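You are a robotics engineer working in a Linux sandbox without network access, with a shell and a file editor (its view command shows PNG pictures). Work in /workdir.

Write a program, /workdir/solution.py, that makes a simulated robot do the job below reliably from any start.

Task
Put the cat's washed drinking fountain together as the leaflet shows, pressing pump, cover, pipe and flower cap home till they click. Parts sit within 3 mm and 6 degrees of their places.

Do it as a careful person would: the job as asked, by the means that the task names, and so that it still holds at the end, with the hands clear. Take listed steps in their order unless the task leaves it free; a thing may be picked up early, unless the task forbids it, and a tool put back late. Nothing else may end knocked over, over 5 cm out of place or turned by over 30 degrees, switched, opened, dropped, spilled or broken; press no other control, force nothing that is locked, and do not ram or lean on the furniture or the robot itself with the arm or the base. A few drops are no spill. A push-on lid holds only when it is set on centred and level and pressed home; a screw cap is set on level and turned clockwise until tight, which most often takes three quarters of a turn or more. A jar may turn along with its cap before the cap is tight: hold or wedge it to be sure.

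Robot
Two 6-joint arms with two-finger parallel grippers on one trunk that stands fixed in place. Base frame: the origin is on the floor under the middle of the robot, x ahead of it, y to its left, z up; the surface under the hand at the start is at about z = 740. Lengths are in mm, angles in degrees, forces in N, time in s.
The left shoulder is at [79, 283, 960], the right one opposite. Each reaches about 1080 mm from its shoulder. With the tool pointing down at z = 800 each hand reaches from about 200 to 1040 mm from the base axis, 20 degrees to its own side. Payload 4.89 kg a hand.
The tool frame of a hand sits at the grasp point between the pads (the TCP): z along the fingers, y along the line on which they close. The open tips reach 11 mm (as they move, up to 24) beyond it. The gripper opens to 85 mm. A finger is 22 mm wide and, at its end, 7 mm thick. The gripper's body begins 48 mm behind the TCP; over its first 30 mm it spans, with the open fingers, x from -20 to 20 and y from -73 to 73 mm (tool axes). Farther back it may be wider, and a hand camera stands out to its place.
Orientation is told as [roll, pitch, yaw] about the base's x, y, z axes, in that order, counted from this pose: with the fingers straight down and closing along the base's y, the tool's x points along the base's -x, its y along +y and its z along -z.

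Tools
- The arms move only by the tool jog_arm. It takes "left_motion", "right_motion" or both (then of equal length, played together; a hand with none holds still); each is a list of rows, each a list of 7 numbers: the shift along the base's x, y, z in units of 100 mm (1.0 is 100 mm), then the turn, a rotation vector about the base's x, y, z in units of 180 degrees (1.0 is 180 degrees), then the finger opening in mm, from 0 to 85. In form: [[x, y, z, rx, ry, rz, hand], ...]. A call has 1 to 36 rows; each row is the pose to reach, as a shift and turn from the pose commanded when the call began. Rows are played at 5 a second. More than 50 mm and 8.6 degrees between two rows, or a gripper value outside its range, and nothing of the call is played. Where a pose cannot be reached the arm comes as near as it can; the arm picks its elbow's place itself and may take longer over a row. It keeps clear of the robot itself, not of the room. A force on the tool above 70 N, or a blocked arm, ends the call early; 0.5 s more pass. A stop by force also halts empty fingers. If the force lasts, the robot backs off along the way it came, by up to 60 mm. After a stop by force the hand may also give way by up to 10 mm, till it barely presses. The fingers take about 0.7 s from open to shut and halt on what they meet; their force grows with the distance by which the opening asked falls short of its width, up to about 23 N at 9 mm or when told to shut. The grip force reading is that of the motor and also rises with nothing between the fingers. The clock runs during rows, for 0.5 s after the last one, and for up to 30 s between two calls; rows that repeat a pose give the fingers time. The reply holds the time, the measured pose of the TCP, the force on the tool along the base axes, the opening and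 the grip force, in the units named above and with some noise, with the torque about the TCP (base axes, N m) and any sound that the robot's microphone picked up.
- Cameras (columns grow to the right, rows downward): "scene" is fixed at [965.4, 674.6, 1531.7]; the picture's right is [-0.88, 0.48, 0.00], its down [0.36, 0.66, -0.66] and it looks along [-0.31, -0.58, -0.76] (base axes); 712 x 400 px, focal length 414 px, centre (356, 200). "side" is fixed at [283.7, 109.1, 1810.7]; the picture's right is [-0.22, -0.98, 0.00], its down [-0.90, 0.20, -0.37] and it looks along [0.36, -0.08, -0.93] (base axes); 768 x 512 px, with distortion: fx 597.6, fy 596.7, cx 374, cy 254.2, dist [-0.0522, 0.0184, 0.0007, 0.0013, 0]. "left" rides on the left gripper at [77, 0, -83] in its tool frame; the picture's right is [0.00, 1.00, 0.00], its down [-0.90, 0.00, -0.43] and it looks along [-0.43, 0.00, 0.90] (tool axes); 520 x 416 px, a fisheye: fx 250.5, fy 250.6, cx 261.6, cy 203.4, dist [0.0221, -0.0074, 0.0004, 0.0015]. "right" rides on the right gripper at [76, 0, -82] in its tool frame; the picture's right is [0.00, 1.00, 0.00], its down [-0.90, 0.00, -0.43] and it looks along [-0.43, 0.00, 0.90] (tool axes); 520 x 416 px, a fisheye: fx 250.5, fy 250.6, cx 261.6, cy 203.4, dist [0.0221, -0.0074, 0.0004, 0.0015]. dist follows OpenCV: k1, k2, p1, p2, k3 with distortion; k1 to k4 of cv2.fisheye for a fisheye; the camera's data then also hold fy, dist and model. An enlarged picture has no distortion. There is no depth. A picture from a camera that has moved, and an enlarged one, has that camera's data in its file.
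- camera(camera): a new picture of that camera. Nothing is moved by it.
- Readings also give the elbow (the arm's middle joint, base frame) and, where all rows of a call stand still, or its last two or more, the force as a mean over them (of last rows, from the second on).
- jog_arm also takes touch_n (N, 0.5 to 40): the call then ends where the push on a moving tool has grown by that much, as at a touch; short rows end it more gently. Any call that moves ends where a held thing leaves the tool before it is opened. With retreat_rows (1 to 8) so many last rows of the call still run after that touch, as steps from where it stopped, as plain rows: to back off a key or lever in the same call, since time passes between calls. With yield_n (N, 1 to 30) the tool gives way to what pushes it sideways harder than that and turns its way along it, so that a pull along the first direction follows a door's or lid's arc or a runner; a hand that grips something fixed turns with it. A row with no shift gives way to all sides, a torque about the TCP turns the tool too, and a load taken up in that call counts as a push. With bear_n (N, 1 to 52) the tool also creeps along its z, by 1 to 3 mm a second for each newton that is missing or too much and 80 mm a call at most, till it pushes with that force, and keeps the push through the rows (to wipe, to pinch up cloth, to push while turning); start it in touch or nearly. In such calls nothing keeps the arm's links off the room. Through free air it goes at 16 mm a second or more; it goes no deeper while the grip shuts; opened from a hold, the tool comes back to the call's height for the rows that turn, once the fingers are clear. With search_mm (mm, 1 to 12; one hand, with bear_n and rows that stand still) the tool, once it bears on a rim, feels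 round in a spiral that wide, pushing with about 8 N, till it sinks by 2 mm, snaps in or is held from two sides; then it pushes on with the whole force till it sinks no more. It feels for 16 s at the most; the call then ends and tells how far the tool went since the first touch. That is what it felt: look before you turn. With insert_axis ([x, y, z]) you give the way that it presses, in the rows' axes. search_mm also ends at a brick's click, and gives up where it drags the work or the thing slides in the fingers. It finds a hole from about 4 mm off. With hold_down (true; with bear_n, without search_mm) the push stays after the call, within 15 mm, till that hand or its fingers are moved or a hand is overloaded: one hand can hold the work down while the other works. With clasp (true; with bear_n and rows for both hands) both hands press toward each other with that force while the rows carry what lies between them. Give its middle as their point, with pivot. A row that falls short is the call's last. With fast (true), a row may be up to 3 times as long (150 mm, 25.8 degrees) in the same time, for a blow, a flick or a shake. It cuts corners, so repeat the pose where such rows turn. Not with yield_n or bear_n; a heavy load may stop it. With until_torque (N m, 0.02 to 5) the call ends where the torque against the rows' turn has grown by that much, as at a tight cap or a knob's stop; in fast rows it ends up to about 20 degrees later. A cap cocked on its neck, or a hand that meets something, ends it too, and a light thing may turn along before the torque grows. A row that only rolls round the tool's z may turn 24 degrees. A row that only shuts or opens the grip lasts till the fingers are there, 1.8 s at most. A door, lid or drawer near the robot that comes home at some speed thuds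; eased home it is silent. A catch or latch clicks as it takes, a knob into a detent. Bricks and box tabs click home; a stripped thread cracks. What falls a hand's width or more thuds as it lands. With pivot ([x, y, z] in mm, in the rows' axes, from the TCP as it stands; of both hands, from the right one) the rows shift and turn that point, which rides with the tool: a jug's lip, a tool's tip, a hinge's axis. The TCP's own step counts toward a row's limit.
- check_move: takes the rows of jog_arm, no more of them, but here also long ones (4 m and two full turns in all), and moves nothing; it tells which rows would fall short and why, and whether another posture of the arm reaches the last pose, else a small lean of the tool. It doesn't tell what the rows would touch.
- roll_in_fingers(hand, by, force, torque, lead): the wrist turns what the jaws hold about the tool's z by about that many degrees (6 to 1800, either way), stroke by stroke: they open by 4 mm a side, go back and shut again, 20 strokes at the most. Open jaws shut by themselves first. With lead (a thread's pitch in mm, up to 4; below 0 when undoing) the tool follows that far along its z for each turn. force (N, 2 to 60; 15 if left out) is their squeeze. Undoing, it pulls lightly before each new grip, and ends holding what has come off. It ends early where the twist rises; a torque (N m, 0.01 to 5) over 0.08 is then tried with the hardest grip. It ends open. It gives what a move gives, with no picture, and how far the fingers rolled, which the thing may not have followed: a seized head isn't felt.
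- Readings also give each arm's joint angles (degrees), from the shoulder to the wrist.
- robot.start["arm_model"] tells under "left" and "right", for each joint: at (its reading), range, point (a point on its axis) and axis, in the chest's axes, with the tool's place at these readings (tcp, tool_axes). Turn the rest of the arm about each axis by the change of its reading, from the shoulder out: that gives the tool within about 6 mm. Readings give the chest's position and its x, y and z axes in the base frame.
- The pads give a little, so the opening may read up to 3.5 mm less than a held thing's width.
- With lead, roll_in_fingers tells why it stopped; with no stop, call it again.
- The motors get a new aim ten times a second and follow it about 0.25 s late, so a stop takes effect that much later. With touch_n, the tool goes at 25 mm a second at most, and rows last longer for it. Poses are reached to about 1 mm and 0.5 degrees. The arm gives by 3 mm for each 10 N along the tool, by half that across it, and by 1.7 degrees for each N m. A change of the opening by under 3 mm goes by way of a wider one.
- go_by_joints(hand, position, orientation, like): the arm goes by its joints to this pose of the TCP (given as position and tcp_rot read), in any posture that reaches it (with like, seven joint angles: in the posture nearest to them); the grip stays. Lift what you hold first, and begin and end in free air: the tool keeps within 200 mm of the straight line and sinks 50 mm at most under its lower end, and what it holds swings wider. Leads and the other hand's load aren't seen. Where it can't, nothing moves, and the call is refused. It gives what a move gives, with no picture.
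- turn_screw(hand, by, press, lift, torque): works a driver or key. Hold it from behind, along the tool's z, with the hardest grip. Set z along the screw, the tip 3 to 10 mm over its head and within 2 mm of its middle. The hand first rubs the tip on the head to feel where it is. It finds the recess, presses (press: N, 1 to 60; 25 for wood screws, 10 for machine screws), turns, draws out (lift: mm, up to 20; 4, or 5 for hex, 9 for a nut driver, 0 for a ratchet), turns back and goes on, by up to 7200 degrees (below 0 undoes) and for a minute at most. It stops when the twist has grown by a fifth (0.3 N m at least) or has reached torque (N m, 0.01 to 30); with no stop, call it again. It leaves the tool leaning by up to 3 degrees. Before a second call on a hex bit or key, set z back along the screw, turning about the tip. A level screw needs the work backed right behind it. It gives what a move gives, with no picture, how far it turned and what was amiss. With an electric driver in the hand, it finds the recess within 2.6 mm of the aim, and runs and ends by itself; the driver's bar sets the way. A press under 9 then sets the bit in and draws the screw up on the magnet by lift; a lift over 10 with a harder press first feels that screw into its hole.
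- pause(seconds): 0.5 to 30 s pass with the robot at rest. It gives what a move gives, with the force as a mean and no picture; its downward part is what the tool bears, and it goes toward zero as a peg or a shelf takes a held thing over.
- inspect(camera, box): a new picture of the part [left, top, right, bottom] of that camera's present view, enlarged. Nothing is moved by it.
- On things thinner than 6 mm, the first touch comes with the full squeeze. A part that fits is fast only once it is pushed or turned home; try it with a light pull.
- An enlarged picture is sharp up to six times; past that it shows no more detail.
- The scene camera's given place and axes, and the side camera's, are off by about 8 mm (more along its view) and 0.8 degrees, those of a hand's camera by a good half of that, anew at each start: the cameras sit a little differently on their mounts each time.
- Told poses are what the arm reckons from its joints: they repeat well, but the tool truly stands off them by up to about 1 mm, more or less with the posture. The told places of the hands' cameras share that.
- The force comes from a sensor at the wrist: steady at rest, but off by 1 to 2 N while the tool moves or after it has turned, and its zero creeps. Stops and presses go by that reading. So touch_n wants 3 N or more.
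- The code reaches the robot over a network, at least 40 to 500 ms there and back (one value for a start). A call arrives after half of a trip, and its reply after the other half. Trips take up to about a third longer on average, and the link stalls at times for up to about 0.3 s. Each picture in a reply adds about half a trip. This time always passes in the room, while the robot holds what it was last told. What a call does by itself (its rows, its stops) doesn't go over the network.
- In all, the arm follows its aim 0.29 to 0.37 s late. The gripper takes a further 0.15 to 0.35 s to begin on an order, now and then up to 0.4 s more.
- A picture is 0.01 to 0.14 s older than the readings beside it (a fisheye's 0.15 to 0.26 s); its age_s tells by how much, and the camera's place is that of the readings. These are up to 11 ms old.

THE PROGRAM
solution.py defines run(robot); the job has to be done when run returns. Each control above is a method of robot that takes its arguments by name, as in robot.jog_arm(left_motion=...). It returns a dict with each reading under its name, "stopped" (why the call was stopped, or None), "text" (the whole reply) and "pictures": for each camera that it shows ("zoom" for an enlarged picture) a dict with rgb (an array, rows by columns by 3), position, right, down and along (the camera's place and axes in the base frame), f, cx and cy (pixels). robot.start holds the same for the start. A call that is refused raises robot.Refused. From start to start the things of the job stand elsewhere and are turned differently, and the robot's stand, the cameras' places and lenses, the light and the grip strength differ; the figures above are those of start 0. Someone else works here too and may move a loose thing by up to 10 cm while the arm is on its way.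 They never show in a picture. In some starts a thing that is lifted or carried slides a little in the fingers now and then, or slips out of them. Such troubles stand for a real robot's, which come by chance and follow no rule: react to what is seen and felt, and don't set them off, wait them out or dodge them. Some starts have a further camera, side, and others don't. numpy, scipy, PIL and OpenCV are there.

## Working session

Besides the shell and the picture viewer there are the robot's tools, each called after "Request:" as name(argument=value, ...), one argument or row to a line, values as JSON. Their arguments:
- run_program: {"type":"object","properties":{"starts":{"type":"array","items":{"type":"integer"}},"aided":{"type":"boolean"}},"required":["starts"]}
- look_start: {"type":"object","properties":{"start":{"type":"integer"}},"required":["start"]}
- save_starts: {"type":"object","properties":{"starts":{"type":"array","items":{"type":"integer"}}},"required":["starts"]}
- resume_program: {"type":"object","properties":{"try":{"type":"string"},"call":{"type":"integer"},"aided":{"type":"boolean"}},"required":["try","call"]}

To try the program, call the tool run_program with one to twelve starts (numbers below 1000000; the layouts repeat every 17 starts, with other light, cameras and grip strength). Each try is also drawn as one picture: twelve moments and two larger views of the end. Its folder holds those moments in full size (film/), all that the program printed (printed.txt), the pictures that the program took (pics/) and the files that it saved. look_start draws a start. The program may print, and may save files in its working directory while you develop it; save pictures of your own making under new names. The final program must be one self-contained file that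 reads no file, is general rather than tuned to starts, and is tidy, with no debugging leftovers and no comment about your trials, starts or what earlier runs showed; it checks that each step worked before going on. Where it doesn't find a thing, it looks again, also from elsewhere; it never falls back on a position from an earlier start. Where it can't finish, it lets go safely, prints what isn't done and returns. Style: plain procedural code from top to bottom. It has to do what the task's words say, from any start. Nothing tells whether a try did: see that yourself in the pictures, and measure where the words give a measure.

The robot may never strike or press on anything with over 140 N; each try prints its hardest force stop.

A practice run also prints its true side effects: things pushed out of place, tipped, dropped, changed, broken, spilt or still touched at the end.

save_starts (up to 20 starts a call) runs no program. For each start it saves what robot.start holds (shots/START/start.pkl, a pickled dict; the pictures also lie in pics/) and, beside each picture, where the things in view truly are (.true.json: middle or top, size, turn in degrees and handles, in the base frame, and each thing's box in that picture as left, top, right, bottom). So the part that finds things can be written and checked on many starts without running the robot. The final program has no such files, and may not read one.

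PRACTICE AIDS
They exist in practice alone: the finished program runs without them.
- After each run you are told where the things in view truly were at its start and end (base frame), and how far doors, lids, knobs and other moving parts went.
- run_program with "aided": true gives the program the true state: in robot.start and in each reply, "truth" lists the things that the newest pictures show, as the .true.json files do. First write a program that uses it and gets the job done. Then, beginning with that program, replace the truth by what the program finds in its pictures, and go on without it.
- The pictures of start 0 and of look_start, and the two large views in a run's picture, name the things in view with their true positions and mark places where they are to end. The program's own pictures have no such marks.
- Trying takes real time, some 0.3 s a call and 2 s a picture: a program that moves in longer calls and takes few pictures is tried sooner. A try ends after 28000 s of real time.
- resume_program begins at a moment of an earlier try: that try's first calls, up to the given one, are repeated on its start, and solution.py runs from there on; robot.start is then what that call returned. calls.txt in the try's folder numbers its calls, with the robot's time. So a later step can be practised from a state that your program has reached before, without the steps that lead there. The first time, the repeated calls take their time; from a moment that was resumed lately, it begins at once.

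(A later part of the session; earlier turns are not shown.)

```bash
cd /workdir; ls; ls runs; wc -l src/*; cat tools/build.sh; cat src/1_geometry.py src/2_shapes.py
```

```text
pics
runs
shots
solution.py
src
start0
tools
v
002_start0
003_start0
004_start2
005_start0
005_start11
005_start13
005_start7
006_start0
006_start15
007_start0
008_start0
008_start15
009_start15
   98 src/1_geometry.py
  159 src/2_shapes.py
  306 src/3_vision.py
  122 src/4_find.py
  178 src/5_motion.py
  116 src/6_plan.py
  249 src/7_work.py
   56 src/base.py
   55 src/collect1.py
   41 src/collect2.py
   72 src/hooks.py
 1452 total
#!/bin/bash
# build.sh [final | path/to/checkpoint.pkl]
cd /workdir
if [ "$1" = final ]; then python tools/final.py; exit; fi
cat src/[1-9]_*.py src/hooks.py > solution.py
if [ -n "$1" ]; then echo "_RESUME = '$(base64 -w0 $1)'" >> solution.py; fi
python -c "import ast;ast.parse(open('/workdir/solution.py').read())"
"""Puts the cat's drinking fountain together in the order of its leaflet.

Every part is known by its edges. Fitting those edges to enlarged pictures of the hand cameras
gives the pose of a part on the table, in the fingers and in the fountain.
Lengths are in mm, angles in degrees, forces in N; a pose is a 4 x 4 matrix.
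"""
import cv2
import numpy as np
from scipy import ndimage
from scipy.spatial.transform import Rotation

HANDS = ("left", "right")
UP = np.array([0.0, 0.0, 1.0])
DOWN_AXES = np.diag([-1.0, 1.0, -1.0])
TABLE_Z = 740.0
TRAVEL_Z = TABLE_Z + 200
BOARD_SIZE = np.array([790.0, 310.0, 12.0])


# ---------------------------------------------------------------- geometry

def unit(vectors):
    vectors = np.asarray(vectors, float)
    return vectors / np.maximum(np.linalg.norm(vectors, axis=-1, keepdims=True), 1e-12)


def wrap(angle, period=360.0):
    return (angle + period / 2) % period - period / 2


def heading(vector):
    return np.degrees(np.arctan2(vector[1], vector[0]))


def toward(angle):
    return np.array([np.cos(np.radians(angle)), np.sin(np.radians(angle)), 0.0])


def angle_between(a, b):
    return np.degrees(np.arccos(np.clip(unit(a) @ unit(b), -1, 1)))


def turn(vector):
    return cv2.Rodrigues(np.radians(np.asarray(vector, float)))[0]


def turn_vector(axes):
    return Rotation.from_matrix(axes).as_rotvec(degrees=True)


def swing(start, end):
    """The shortest turn that takes one direction into another."""
    side = np.cross(start, end)
    if np.linalg.norm(side) < 1e-9:
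        side = np.cross(start, [0.6, 0.8, 0.1])
    return unit(side) * angle_between(start, end)


def frame(position=(0, 0, 0), axes=np.eye(3)):
    pose = np.eye(4)
    pose[:3, :3], pose[:3, 3] = axes, position
    return pose


def inverse(pose):
    return frame(-pose[:3, :3].T @ pose[:3, 3], pose[:3, :3].T)


def carry(pose, points):
    return np.asarray(points, float) @ pose[:3, :3].T + pose[:3, 3]


def shifted(pose, shift):
    return frame(pose[:3, 3] + shift, pose[:3, :3])


def turned_about(pose, point, vector):
    axes = turn(vector)
    return frame(point - axes @ point, axes) @ pose


def tilt_of(pose):
    return angle_between(pose[:3, 2], UP)


def tool_axes(yaw, lean=(0, 0, 0)):
    return turn(lean) @ turn([0, 0, yaw]) @ DOWN_AXES


def yaw_and_lean(tool):
    lean = swing(UP, -tool[:3, 2])
    return heading(-turn(-lean) @ tool[:3, 0]), lean


def grid(xs, ys, z):
    x, y = np.meshgrid(xs, ys)
    return np.stack([x, y, np.full(x.shape, float(z))], -1)


# ---------------------------------------------------------------- the parts

def circle(radius, z, count, centre=(0, 0)):
    """Points and tangents, side by side, round a level circle."""
    a = (np.arange(count) + 0.5) * 2 * np.pi / count
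    return np.column_stack([centre[0] + radius * np.cos(a), centre[1] + radius * np.sin(a),
                            0 * a + z, -np.sin(a), np.cos(a), 0 * a])


def trace(corners, spacing):
    """Points and tangents along a chain of straight lines."""
    rows = []
    for a, b in zip(np.array(corners[:-1], float), np.array(corners[1:], float)):
        count = max(1, round(np.linalg.norm(b - a) / spacing))
        rows += [np.r_[a + (b - a) * (i + 0.5) / count, unit(b - a)] for i in range(count)]
    return np.array(rows)


def all_round(edges, count):
    turns = [turn([0, 0, 360 * i / count]).T for i in range(count)]
    return np.vstack([np.hstack([edges[:, :3] @ t, edges[:, 3:] @ t]) for t in turns])


def blade(half):
    """The outline of a leaf or petal, from one half of it."""
    return trace([(x, y, 2.0) for x, y in half] + [(x, -y, 2.0) for x, y in half[::-1]], 2.0)


def shape(profile, hue=None, marks=np.zeros((0, 6)), period=0, unseen=()):
    """A turned part: (radius, height) corners from below, round the outside and in at the top.

    Marks are edges that aren't round; they repeat every period degrees. A coloured part has
    a hue: the least and greatest angle and the least saturation.
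    """
    profile = np.array(profile, float)
    rings = [circle(r, z, int(np.clip(r * 4, 24, 90)))
             for r, z in dict.fromkeys(map(tuple, profile)) if r > 0 and (r, z) not in unseen]
    edges = np.vstack(rings + [marks])
    walls = [circle(r, z, int(4 + 1.3 * r)) for r, _, z, *_ in trace([(r, 0, z) for r, z in profile], 4.5)]
    return {"profile": profile, "edges": edges, "skin": np.vstack(walls + [edges])[:, :3], "hue": hue,
            "period": period, "radius": np.hypot(edges[:, 0], edges[:, 1]).max(), "height": profile[:, 1].max()}


POCKET_RADIUS = 45.8
POCKET_DOTS = [(0, 0)] + [8 * toward(a)[:2] for a in range(0, 360, 60)] \
    + [16 * toward(a)[:2] for a in range(0, 360, 30)]
POCKET = np.vstack([circle(1.75, 3.2, 4, (x, y + POCKET_RADIUS)) for x, y in POCKET_DOTS]
                   + [circle(26.3, 8.0, 30, (0, POCKET_RADIUS))])
VANE = np.vstack([trace([(3, 0.75, 25.7), (10.6, 0.75, 25.7), (10.6, -0.75, 25.7), (3, -0.75, 25.7)], 1.3),
                  trace([(10.6, 0.75, 19.0), (10.6, 0.75, 25.7)], 2.2),
                  trace([(10.6, -0.75, 19.0), (10.6, -0.75, 25.7)], 2.2)])
HUB = [(10.3, 0), (13.0, 0), (13.0, 13.9), (9.43, 13.9), (9.43, 0.8), (10.3, 0)]

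SHAPES = {
    "bowl": shape([(0, 0), (83.4, 0), (84.85, 2.2), (84.85, 69.9), (83.45, 72), (81.65, 72), (80.25, 70.1),
                   (80.25, 50.1), (73.75, 50.1), (73.75, 47.5), (80.25, 47.5), (80.25, 6.1), (23.9, 6.1),
                   (23.9, 9.8), (21.6, 9.8), (20.4, 8.0), (20.4, 6.1), (0, 6.1)]),
    "motor": shape([(0, 0), (19, 0), (19.95, 1), (19.95, 22), (16.55, 22), (16.55, 25), (15.55, 26), (8, 26),
                    (7, 25), (7, 8), (0, 8)], unseen=[(7, 8)]),
    "impeller": shape([(0, 0), (5.4, 0), (6.2, 0.8), (6.2, 17.5), (10.95, 17.5), (10.95, 19), (3, 19), (3, 25.8),
                       (0, 25.8)], (8, 42, 0.56), all_round(VANE, 8), 45, unseen=[(3, 19)]),
    "cover": shape([(3.4, 14), (17, 14), (17, 0), (19.85, 0), (19.85, 15.1), (19.05, 15.9), (5.7, 15.9),
                    (5.7, 25.9), (4.8, 26.9), (3.4, 26.9), (3.4, 14)]),
    "sleeve": shape([(22.35, 0), (28.35, 0), (29.35, 1), (29.35, 29), (28.35, 30), (22.35, 30), (20.85, 28.5),
                     (20.85, 1.4), (22.35, 0)], (205, 245, 0.36)),
    "pipe": shape([(6.9, 0), (8.2, 0), (9, 0.9), (9, 83.1), (8.2, 84), (6.9, 84), (6.03, 83.1), (6.03, 0.9),
                   (6.9, 0)]),
    "tray": shape([(10.5, 0), (78, 0), (79, 1), (79, 10), (75.8, 10), (75.8, 3), (13.95, 3), (13.95, 18.2),
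                   (13.2, 19), (9.63, 19), (9.63, 0.9), (10.5, 0)], None, all_round(POCKET, 3), 120,
                  unseen=[(75.8, 3)]),
    "pod": shape([(0, 0), (22.1, 0), (22.9, 0.8), (22.9, 14.2), (22.1, 15), (18.7, 15), (0, 15)]),
    "lid": shape([(10.5, 0), (79.5, 0), (79.5, 5), (85.7, 5), (85.7, 12.9), (82.5, 12.9), (82.5, 8), (14.95, 8),
                  (14.95, 24.9), (13.95, 25.9), (9.58, 25.9), (9.58, 0.9), (10.5, 0)], None,
                 all_round(circle(2.4, 8.1, 8, (67.6, 0)), 24), 15),
    "collar": shape(HUB, (78, 150, 0.22), all_round(blade([(12.5, 4.2), (21.5, 9.1), (30, 9.9), (37, 5.8), (39.7, 1.2)]), 3),
                    120, unseen=[(13.0, 0)]),
    "ring": shape(HUB, None, all_round(blade([(12.6, 3.4), (20.2, 7.5), (27.7, 8.2), (33.4, 4.9), (35.6, 1)]), 6),
                  60, unseen=[(13.0, 0)]),
    "cap": shape([(0, 9), (9.3, 9), (9.3, 0), (12.95, 0), (12.95, 10.95), (10.46, 14), (2.38, 15.55), (0, 15.55)],
                 (40, 68, 0.45)),
}
REVERSIBLE = ("sleeve", "pipe")
ORDER = ("motor", "impeller", "cover", "sleeve", "pipe", "tray", "pod", "pod", "pod", "lid", "collar", "ring", "cap")


def middle_of(kind, pose):
    return carry(pose, [0, 0, SHAPES[kind]["height"] / 2])


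def span_of(kind):
    """The radius of the ball that holds a part."""
    return np.hypot(SHAPES[kind]["radius"], SHAPES[kind]["height"] / 2)


def hidden_by(profile, points, eye):
    """Which points a turned part hides from the eye; all in the part's frame."""
    start, (dr, dz) = profile[:-1], np.diff(profile, axis=0).T
    rays = unit(eye - points)
    rise = np.where(abs(rays[:, 2:]) < 1e-4, 1e-4, rays[:, 2:])
    t0, t1 = (start[:, 1] - points[:, 2:]) / rise, dz / rise
    x0, y0 = points[:, :1] + t0 * rays[:, :1], points[:, 1:2] + t0 * rays[:, 1:2]
    x1, y1 = t1 * rays[:, :1], t1 * rays[:, 1:2]
    a = x1 * x1 + y1 * y1 - dr * dr
    b = x0 * x1 + y0 * y1 - start[:, 0] * dr
    c = x0 * x0 + y0 * y0 - start[:, 0] ** 2
    a = np.where(abs(a) < 1e-9, 1e-9, a)
    real = b * b - a * c > 0
    root = np.sqrt(np.where(real, b * b - a * c, 0))
    hidden = np.zeros(len(points), bool)
    for s in ((-b - root) / a, (-b + root) / a):
        hidden |= (real & (s >= 0) & (s <= 1) & (t0 + s * t1 > 0.3)).any(1)
    return hidden


def outline(kind, eye, every=1):
    """The edges of a part that show from the eye, with the flanks of its outer walls."""
    profile, edges = SHAPES[kind]["profile"], [SHAPES[kind]["edges"]]
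    distance = np.hypot(eye[0], eye[1])
    for (r0, z0), (r1, z1) in zip(profile[:-1], profile[1:]):
        if r0 == r1 and z1 - z0 > 5 and distance > r0 + 1:
            z = np.linspace(z0 + 1, z1 - 1, int(min((z1 - z0) / 1.2, 40)))
            for side in (-1, 1):
                x, y, _ = r0 * toward(heading(eye) + side * np.degrees(np.arccos(r0 / distance)))
                edges.append(np.column_stack([0 * z + x, 0 * z + y, z, 0 * z, 0 * z, 0 * z + 1]))
    edges = np.vstack(edges)[::every]
    return edges[~hidden_by(profile, edges[:, :3], eye)]


# ---------------------------------------------------------------- the hand

def tip_reach(opening):
    """How far the fingertips reach beyond the TCP; they swing on an arc."""
    return np.sqrt(57.15 ** 2 - (opening / 2 - 4.9) ** 2) - 32.6


def hand_boxes(opening):
    """Fingers, knuckles and body as boxes (lowest and highest corner) in the tool frame."""
    tip, half = tip_reach(opening), opening / 2
    right = np.array([[(-11, half, tip - 19), (11, half + 7.5, tip)],
                      [(-11, half, tip - 38), (11, half + 13, tip - 19)],
                      [(-19.5, half + 3, -60), (19.5, half + 31, tip - 40)]])
    left = right[:, ::-1] * [1, -1, 1]
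    left[:, :, [0, 2]] = right[:, :, [0, 2]]
    body = np.array([[(-20, -42, -78), (20, 42, -48)], [(-40, -42, -150), (40, 42, -78)]])
    return np.concatenate([right, left, body])


def hidden_by_hand(opening, points, eye):
    """Which points the hand hides from its own camera; all in the tool frame."""
    rays = points - eye
    rays = np.where(abs(rays) < 1e-6, 1e-6, rays)
    hidden = np.zeros(points.shape[:-1], bool)
    for low, high in hand_boxes(opening):
        a, b = (low - 0.8 - eye) / rays, (high + 0.8 - eye) / rays
        enters, leaves = np.minimum(a, b).max(-1), np.maximum(a, b).min(-1)
        hidden |= (enters < leaves) & (enters > 0) & (enters < 1)
    return hidden
```

```bash
cd /workdir; cat src/3_vision.py src/4_find.py
```

```text
# ---------------------------------------------------------------- pictures

def told_camera(picture):
    axes = np.column_stack([picture["right"], picture["down"], picture["along"]])
    return frame(picture["position"], Rotation.from_matrix(axes).as_matrix())


def new_view(picture, camera, tool=None, opening=None):
    """A picture with its camera's pose and, for a hand camera, the hand that stands in its way."""
    return {"picture": picture, "camera": camera, "tool": tool, "opening": opening, "fields": {},
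            "image": cv2.GaussianBlur(picture["rgb"].astype(np.float32), (0, 0), 0.7)}


def lens_pixels(picture, local):
    x, y, z = np.moveaxis(local, -1, 0)
    r = np.maximum(np.hypot(x, y), 1e-9)
    fisheye = picture.get("model") == "fisheye"
    t = np.arctan2(r, z) if fisheye else r / np.maximum(z, 0.2 * r)
    terms = picture.get("dist", ())[:4 if fisheye else 2]
    scale = t * (1 + sum(k * np.minimum(t, 1.3) ** (2 * i + 2) for i, k in enumerate(terms))) / r
    return np.stack([picture["cx"] + picture["f"] * x * scale,
                     picture["cy"] + picture.get("fy", picture["f"]) * y * scale], -1)


def pixels(view, points):
    return lens_pixels(view["picture"], carry(inverse(view["camera"]), points))


def pixel_size(view, point):
    return np.linalg.norm(point - view["camera"][:3, 3]) / view["picture"]["f"]


def in_sight(view, points):
    """Which points lie in the picture and clear of the hand."""
    picture, uv = view["picture"], pixels(view, points)
    seen = ((uv > 3) & (uv < np.array(picture["rgb"].shape[1::-1]) - 3)).all(-1)
    if picture.get("model") == "fisheye":
        seen &= np.linalg.norm(uv - [picture["cx"], picture["cy"]], axis=-1) < 1.05 * picture["f"]
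    if view["tool"] is not None:
        back = inverse(view["tool"])
        seen &= ~hidden_by_hand(view["opening"], carry(back, points), carry(back, view["camera"][:3, 3]))
    return seen


def sample(image, uv):
    at = (uv - 0.5).astype(np.float32)
    return cv2.remap(image, at[..., 0], at[..., 1], cv2.INTER_LINEAR, borderMode=cv2.BORDER_REPLICATE)


def from_above(view, points):
    """The picture laid out on a grid of points, and where it shows them."""
    return sample(view["image"], pixels(view, points)), in_sight(view, points)


def edge_field(image, floor=1.5):
    """Sharp edges as complex numbers: strength up to one, at twice the angle of their normal."""
    gx, gy = cv2.Sobel(image, cv2.CV_32F, 1, 0) / 8, cv2.Sobel(image, cv2.CV_32F, 0, 1) / 8
    field = (gx * gx - gy * gy).mean(-1) + 2j * (gx * gy).mean(-1)
    slope = np.sqrt(abs(field))
    ridge = np.maximum(slope - cv2.GaussianBlur(slope, (0, 0), 2.0) - 0.2, 0)
    return field / (abs(field) + 1e-6) * ridge / (ridge + floor)


def blurred(field, sigma):
    return cv2.GaussianBlur(field.real, (0, 0), sigma) + 1j * cv2.GaussianBlur(field.imag, (0, 0), sigma)


def shown_edges(view, kind, pose, others=(), every=1):
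    """A part's visible edge points (its own frame), their pixels and their normals in the picture."""
    eye = view["camera"][:3, 3]
    edges = outline(kind, carry(inverse(pose), eye), every)
    points = carry(pose, edges[:, :3])
    seen = in_sight(view, points)
    for other, other_pose in others:
        back = inverse(other_pose)
        seen &= ~hidden_by(SHAPES[other]["profile"], carry(back, points), carry(back, eye))
    share, edges, uv = seen.sum() / max(len(seen), 1), edges[seen], pixels(view, points[seen])
    cells = np.floor(uv * pixel_size(view, pose[:3, 3]) / (0.9 * every ** 0.5)) @ [1, 10000]
    apart = np.unique(cells, return_index=True)[1]
    edges, uv = edges[apart], uv[apart]
    along = unit(pixels(view, carry(pose, edges[:, :3] + 0.05 * edges[:, 3:])) - uv)
    return edges[:, :3], uv, along[:, ::-1] * [-1, 1], share


def nearest_edges(view, uv, normals, reach):
    """For each pixel: how far along its normal a like-running edge lies, and how clear that is."""
    steps = np.arange(-int(reach) - 2.0, int(reach) + 3.0)
    line = uv[:, None] + steps[:, None] * normals[:, None]
    aside = 1.5 * normals[:, None, ::-1] * [-1, 1]
    before, centre, after = (sample(view["image"], line + k * aside) for k in (-1, 0, 1))
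    mean = (before + centre + after) / 3
    slope = np.linalg.norm(mean[:, 2:] - mean[:, :-2], axis=2) / 3.46
    crosswise = np.linalg.norm(after - before, axis=2)[:, 2:-2] / 5.2
    peak = slope[:, 1:-1]
    clear = (peak >= slope[:, :-2]) & (peak > slope[:, 2:]) & (peak > 1.3) & (crosswise < 0.4 * peak + 0.4)
    strength = np.where(clear, peak / (peak + 2.5), 0)
    best = (strength ** 2 * np.exp(-1.4 * (steps[2:-2] / reach) ** 2)).argmax(1)
    rows = np.arange(len(uv))
    a, b, c = (slope[rows, best + k] for k in range(3))
    offset = steps[best + 2] + np.clip(0.5 * (a - c) / np.minimum(a - 2 * b + c, -1e-6), -1, 1)
    return offset, strength[rows, best]


def solve(misses, values, weights, scale, spreads):
    """Robust least squares for values that are expected within their spreads of zero."""
    now = misses(values)
    slopes = np.column_stack([(misses(values + 1e-3 * e) - now) / 1e-3 for e in np.eye(len(values))])
    prior, step = 1 / np.square(spreads), np.zeros(len(values))
    for _ in range(4):
        trust = weights / (1 + ((now + slopes @ step) / scale) ** 2) / scale ** 2
        step = -np.linalg.solve(slopes.T @ (slopes * trust[:, None]) + np.diag(prior),
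                                slopes.T @ (trust * now) + prior * values)
    return values + step


def matches(view, kind, pose, reach, others=()):
    """Pairs a part's edge points with the picture's edges within reach (pixels)."""
    points, uv, normals, _ = shown_edges(view, kind, pose, others)
    if len(points) < 12:
        return np.zeros((0, 3)), np.zeros((0, 2)), np.zeros((0, 2)), np.zeros(0)
    offset, strength = nearest_edges(view, uv, normals, reach)
    return points, uv + offset[:, None] * normals, normals, strength


def refine(view, kind, pose, spreads, reaches, others=(), values=np.zeros(6)):
    """Pulls a pose onto the picture's edges. Spreads: shift along and turn about x, y and z."""
    middle = middle_of(kind, pose)

    def moved(v):
        return shifted(turned_about(pose, middle, v[3:]), v[:3])

    for reach in reaches:
        reach = max(reach / pixel_size(view, middle), 1.6)
        points, found, normals, strength = matches(view, kind, moved(values), reach, others)
        if strength.sum() < 5:
            break
        values = solve(lambda v: ((pixels(view, carry(moved(v), points)) - found) * normals).sum(1),
                       values, strength * min(1, 60 / strength.sum()), reach / 3, spreads)
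    return moved(values)


def support(view, kind, pose, others=()):
    """The share of a part's edges that the picture bears out, from 0 to 1."""
    points, uv, normals, share = shown_edges(view, kind, pose, others)
    if len(points) < 12:
        return 0.0
    near = max(0.2 / pixel_size(view, pose[:3, 3]), 0.7)
    offset, strength = nearest_edges(view, uv, normals, 1.5 * near)
    return np.mean(np.sqrt(strength) * np.exp(-0.5 * (offset / near) ** 2)) * min(1, share / 0.3)


def edges_at(view, grain, point):
    """The view's edge field with pixels of about that size, and by how much it is shrunk."""
    shrink = max(1, round(grain / pixel_size(view, point)))
    if shrink not in view["fields"]:
        small = cv2.resize(view["image"], None, fx=1 / shrink, fy=1 / shrink, interpolation=cv2.INTER_AREA)
        view["fields"][shrink] = blurred(edge_field(small), 1.0).astype(np.complex64)
    return view["fields"][shrink], shrink


def search(view, kind, guesses, within, plane=UP, others=()):
    """Slides each guessed pose in a plane over the picture's edges; gives scores and poses, best first."""
    centre = middle_of(kind, guesses[0])
    field, shrink = edges_at(view, np.clip(span_of(kind) / 40, 0.5, 1.5), centre)
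    pad = int(within / pixel_size(view, centre) / shrink) + 1
    windows = np.lib.stride_tricks.sliding_window_view(np.pad(field, pad + 1), (2 * pad + 1,) * 2)
    flat = turn(swing(UP, plane))[:, :2].T
    per_mm = pixels(view, centre + flat) - pixels(view, centre)
    found = []
    for guess in guesses:
        _, uv, normals, share = shown_edges(view, kind, guess, others, every=3)
        if len(uv) < 8:
            continue
        column, row = (uv / shrink).astype(int).T + 1
        phase = ((normals[:, 0] - 1j * normals[:, 1]) ** 2).astype(np.complex64)
        score = np.tensordot(phase, windows[row, column], 1).real / len(uv) * min(1, share / 0.5)
        best = np.array(np.unravel_index(score.argmax(), score.shape))[::-1]
        found.append((score.max(), shifted(guess, np.linalg.solve(per_mm.T, (best - pad) * shrink) @ flat)))
    return sorted(found, key=lambda fit: -fit[0])


def snap(view, kind, pose, spreads, others=()):
    pose = refine(view, kind, pose, spreads, (2.0, 1.5, 1.1, 0.8, 0.5, 0.35, 0.35), others)
    return support(view, kind, pose, others), pose


def polish(view, kind, fit, spreads, others=()):
    """Hops out of a fit that has caught on a neighbour of the right edge."""
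    for _ in range(3):
        start = fit
        sight = middle_of(kind, fit[1]) - view["camera"][:3, 3]
        hops = [sight / SHAPES[kind]["radius"], view["camera"][:3, 0], view["camera"][:3, 1]]
        for hop in hops + [-h for h in hops]:
            pose = refine(view, kind, start[1], spreads, (0.7, 0.7, 0.5, 0.35), others, np.r_[1.2 * hop, 0, 0, 0])
            fit = max(fit, (support(view, kind, pose, others), pose), key=lambda f: f[0])
        if fit[0] < start[0] + 0.02:
            break
    return fit


def best_fit(view, kind, guesses, within, spreads, plane=UP, others=(), keep=4):
    """Searches round the guesses and refines; gives the support and the pose."""
    rough = search(view, kind, guesses, within, plane, others)[:keep]
    fits = [(0.0, guesses[0])] + [snap(view, kind, pose, spreads, others) for _, pose in rough]
    return polish(view, kind, max(fits, key=lambda fit: fit[0]), spreads, others)


def fit_mount(views, bowl):
    """From views of the bowl: how a hand camera stands off its told pose, and the bowl's pose."""
    told = [view["camera"] for view in views]
    spreads = np.r_[[5] * 3, [0.5] * 3, [20] * 3, [0.25] * (3 * len(views))]

    def bowl_in(v, i):
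        true = told[i] @ frame(v[:3], turn(v[3:6]))
        return told[i] @ inverse(true) @ shifted(bowl, v[6:9] + v[9 + 3 * i:12 + 3 * i])

    def misses(v):
        return np.concatenate([((pixels(views[i], carry(bowl_in(v, i), points)) - found) * normals).sum(1)
                               for i, (points, found, normals, _) in enumerate(pairs)])

    values = np.zeros(len(spreads))
    pairs = [matches(view, "bowl", view["bowl"], 2) for view in views]
    for scale in (30, 8, 2, 1, 0.6, 0.6, 0.5, 0.5):
        values = solve(misses, values, 0.2 * np.concatenate([pair[3] for pair in pairs]), scale, spreads)
        if scale <= 2:
            pairs = [matches(view, "bowl", bowl_in(values, i), 3 * scale) for i, view in enumerate(views)]
    quality = min(support(view, "bowl", bowl_in(values, i)) for i, view in enumerate(views))
    return frame(values[:3], turn(values[3:6])), shifted(bowl, values[6:9]), quality


def tealness(rgb):
    r, g, b = np.moveaxis(rgb, -1, 0)
    return np.clip((np.minimum(g, b + 10) - r) / (g + 20) * 5 - 0.2, 0, 1) * (b < 1.35 * g + 10)


def bowl_places(views):
    """Where a teal disc of the bowl's size shows in the views, the likeliest first."""
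    points = grid(np.arange(150, 1200, 6.0), np.arange(-900, 900, 6.0), TABLE_Z + 55)
    radius = np.linalg.norm(grid(*[np.arange(-126, 127, 6.0)] * 2, 0), axis=-1)
    disc, rim = radius < 80, (radius > 100) & (radius < 125)
    score = np.zeros(points.shape[:2], np.float32)
    for view in views:
        image, seen = from_above(view, points)
        teal = (tealness(image) * seen).astype(np.float32)
        score += np.maximum(cv2.filter2D(teal, -1, disc / disc.sum() - rim / rim.sum()), 0)
    peaks = (score == ndimage.maximum_filter(score, 21)) & (score > 0.1)
    return [np.r_[p[:2], TABLE_Z + BOARD_SIZE[2]] for p in points[peaks][np.argsort(-score[peaks])][:3]]


def fit_board(views, bowl):
    """The grey board under the bowl on the wooden table: x to its right end, y to its back."""
    cell = 4.0
    steps = np.arange(-680, 681, cell)
    points = grid(bowl[0, 3] + steps, bowl[1, 3] + steps, bowl[2, 3])
    wood, count = np.zeros(points.shape[:2]), np.zeros(points.shape[:2])
    for view in views:
        image, seen = from_above(view, points)
        warmth = (image[..., 0] - image[..., 2]) / (image.sum(-1) + 30)
        near = seen & (np.linalg.norm(points - bowl[:3, 3], axis=-1) < 150) & (tealness(image) < 0.1)
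        if near.sum() > 100:
            wood += seen * np.clip((warmth - np.percentile(warmth[near], 35)) / 0.04 - 1, -1, 1)
            count += seen
    wood = (wood / np.maximum(count, 1)).astype(np.float32)
    offsets = grid(*[np.arange(-448, 449, cell)] * 2, 0)

    def placed(yaw):
        outside = (abs(offsets @ turn([0, 0, yaw]))[..., :2] - BOARD_SIZE[:2] / 2).max(-1)
        strips = (np.sign(outside) * (abs(outside) < 16)).astype(np.float32)
        score = cv2.matchTemplate(wood, strips, cv2.TM_CCORR) / abs(strips).sum()
        row, column = np.array(np.unravel_index(score.argmax(), score.shape)) + len(offsets) // 2
        return score.max(), yaw, points[row, column]

    rough = max(map(placed, np.arange(0, 180, 3.0)), key=lambda p: p[0])
    score, yaw, centre = max(map(placed, rough[1] + np.arange(-2, 2.1, 0.25)), key=lambda p: p[0])
    if toward(yaw + 90) @ centre < 0:
        yaw += 180
    return score, frame(centre, turn([0, 0, wrap(yaw)]))



def refine_board(views, board):
    """Pulls the board's outline onto the edges in sharper views."""
    x, y, _ = BOARD_SIZE / 2
    rim = trace([(x, y, 0), (-x, y, 0), (-x, -y, 0), (x, -y, 0), (x, y, 0)], 6.0)
    outward = np.cross(rim[:, 3:], UP)

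    def moved(v):
        return board @ frame([v[0], v[1], 0], turn([0, 0, v[2]]))

    values = np.zeros(3)
    for reach in (9, 5, 3):
        pairs = []
        for view in views:
            flank = ((carry(inverse(board), view["camera"][:3, 3]) - rim[:, :3]) * outward).sum(1) > 0
            points = rim[:, :3] - np.outer(flank, UP) * BOARD_SIZE[2]
            seen = in_sight(view, carry(moved(values), points))
            if seen.sum() > 8:
                uv, ahead = (pixels(view, carry(moved(values), points + k * rim[:, 3:])[seen]) for k in (0, 1))
                normals = unit(ahead - uv)[:, ::-1] * [-1, 1]
                offset, strength = nearest_edges(view, uv, normals, reach / pixel_size(view, view["aim"]))
                pairs.append((view, points[seen], uv + offset[:, None] * normals, normals, strength))
        values = solve(lambda v: np.concatenate([((pixels(view, carry(moved(v), points)) - found) * normals).sum(1)
                                                 for view, points, found, normals, _ in pairs]),
                       values, np.concatenate([pair[4] for pair in pairs]), reach / 2, (8, 8, 1))
    return moved(values)

# ---------------------------------------------------------------- finding loose parts

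RESTING = (5, 5, 2, 4, 4, 8)


def beyond_board(board, points):
    """How far points lie outside the board's ends and outside its long sides."""
    return abs(carry(inverse(board), points)[..., :2]) - BOARD_SIZE[:2] / 2


def ground_under(board, points):
    return board[2, 3] - BOARD_SIZE[2] * (beyond_board(board, points).max(-1) > 0)


def side_stances(kind):
    """The tilts at which a part can lie on its side or on its head."""
    edges = SHAPES[kind]["edges"]
    section = np.column_stack([np.hypot(edges[:, 0], edges[:, 1]), edges[:, 2]])
    hull = cv2.convexHull(np.vstack([section, section * [-1, 1]]).astype(np.float32))[:, 0]
    tilts = []
    for a, b in zip(hull, np.roll(hull, -1, 0)):
        tilt, foot = heading(b - a) % 360, ([0, SHAPES[kind]["height"] / 2] - a) @ unit(b - a)
        if 30 < tilt <= (100 if kind in REVERSIBLE else 180) and -1 < foot < np.linalg.norm(b - a) + 1 \
                and np.linalg.norm(b - a) > 0.3 * SHAPES[kind]["radius"]:
            tilts += [tilt] * all(abs(tilt - other) > 8 for other in tilts)
    return tilts


def resting_poses(board, kind, point, fallen=False):
    """The ways in which a part may rest near a point: upright, aslant on the board's edge or fallen over."""
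    part, beyond = SHAPES[kind], beyond_board(board, point)
    top, table = board[2, 3], board[2, 3] - BOARD_SIZE[2]
    levels = [top] * bool(beyond.max() < 14) + [table] * bool(beyond.max() > -6)
    stances = [(np.zeros(3), level) for level in levels]
    for axis in np.flatnonzero(abs(beyond - 6) < part["radius"] + 4):
        outward = board[:3, axis] * np.sign(carry(inverse(board), point)[axis])
        least = np.degrees(np.arcsin(BOARD_SIZE[2] / 2 / part["radius"]))
        stances += [(tilt * np.cross(UP, outward), table) for tilt in least * np.array([1, 1.4, 1.8, 2.3]) if tilt < 52]
    if fallen:
        stances += [(tilt * toward(way), level) for level in levels for tilt in side_stances(kind)
                    for way in range(0, 360, 15 if tilt < 170 else 360)]
    spins = max(1, round(np.radians(part["period"]) * part["radius"] / 4.5))
    poses = []
    for lean, level in stances:
        for spin in np.arange(spins) * part["period"] / spins:
            axes = turn(lean) @ turn([0, 0, spin])
            foot = np.r_[point[:2] - axes[:2, 2] * part["height"] / 2, level - (part["edges"][:, :3] @ axes[2]).min()]
            poses.append(frame(foot, axes))
    return poses


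def looks_like(view, kind, point):
    """Whether a coloured part's hue shows near a point."""
    if SHAPES[kind]["hue"] is None:
        return True
    least, greatest, vivid = SHAPES[kind]["hue"]
    steps = np.linspace(-1, 1, 31) * (SHAPES[kind]["radius"] + 8)
    hsv = cv2.cvtColor(from_above(view, point + grid(steps, steps, 0))[0] / 255, cv2.COLOR_RGB2HSV)
    return np.mean((hsv[..., 0] > least) & (hsv[..., 0] < greatest) & (hsv[..., 1] > vivid)) > 0.02


def covers(parts, view, point):
    """Whether one of the parts stands where the view shows a point."""
    for kind, pose in parts:
        hull = cv2.convexHull(pixels(view, carry(pose, SHAPES[kind]["edges"][:, :3])).astype(np.float32))
        if cv2.pointPolygonTest(hull, tuple(map(float, pixels(view, point))), False) > 0:
            return True
    return False


def busy_spots(board, views):
    """Points over the table round which edges run all ways, each with the view that shows it best."""
    ends = BOARD_SIZE[:2] / 2 + 130
    points = carry(board, grid(np.arange(-ends[0], ends[0], 2.0), np.arange(-ends[1], ends[1] - 60, 2.0), 10))
    middles, energies = [], []
    for view in views:
        field, shrink = edges_at(view, 0.7, view["aim"])
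        sigma = 8.0 / shrink / pixel_size(view, view["aim"])
        energy = cv2.GaussianBlur(abs(field), (0, 0), sigma) - abs(blurred(field, sigma))
        seen = ndimage.binary_erosion(in_sight(view, points), iterations=4)
        energies.append(sample(energy, pixels(view, points) / shrink) * seen)
        middles.append(ndimage.distance_transform_edt(seen))
    spots = []
    for view, energy, middle in zip(views, energies, middles):
        peaks = (energy == ndimage.maximum_filter(energy, 15)) & (energy > 0.065)
        spots += [(view, point) for point in points[peaks & (middle > 0.75 * np.max(middles, 0))]]
    return spots


def find_parts(board, views, wanted, known):
    """Looks in the views for the wanted kinds (one entry for each piece), away from the known parts."""
    found, missing, spots = [], list(wanted), busy_spots(board, views)
    for kinds, fallen in ((("tray", "lid"), False), (SHAPES, False), (SHAPES, True)):
        spots = [(view, point) for view, point in spots if not covers(known + found, view, point)]
        fits = []
        for kind in set(kinds) & set(missing):
            rough = []
            for view, point in spots:
                if looks_like(view, kind, point):
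                    guesses = resting_poses(board, kind, along_sight(view, kind, point), fallen)
                    rough += [(*fit, view) for fit in search(view, kind, guesses, min(14 + 0.6 * span_of(kind), 36))[:2]]
            for _, pose, view in sorted(rough, key=lambda fit: -fit[0])[:4 + 4 * missing.count(kind)]:
                fits.append((*snap(view, kind, pose, RESTING), kind, view))
                note('cand', kind, fallen, round(_, 2), round(fits[-1][0], 2), middle_of(kind, pose).round())  #DBG
        for score, pose, kind, view in sorted(fits, key=lambda fit: -fit[0]):
            if kind in missing and score > 0.36 and not overlaps(known + found, kind, pose):
                found.append((kind, pose))
                missing.remove(kind)
                note('found', kind, round(score, 2), middle_of(kind, pose).round(), round(tilt_of(pose)))  #DBG
    return found


def along_sight(view, kind, point):
    """The point on the same line of sight at the height where a standing part shows most edges."""
    sight = point - view["camera"][:3, 3]
    return point + sight / sight[2] * (0.75 * SHAPES[kind]["height"] - 10)


def overlaps(parts, kind, pose):
    return any(np.linalg.norm((middle_of(kind, pose) - middle_of(other, place))[:2])
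               < max(SHAPES[kind]["radius"], SHAPES[other]["radius"]) for other, place in parts)
```

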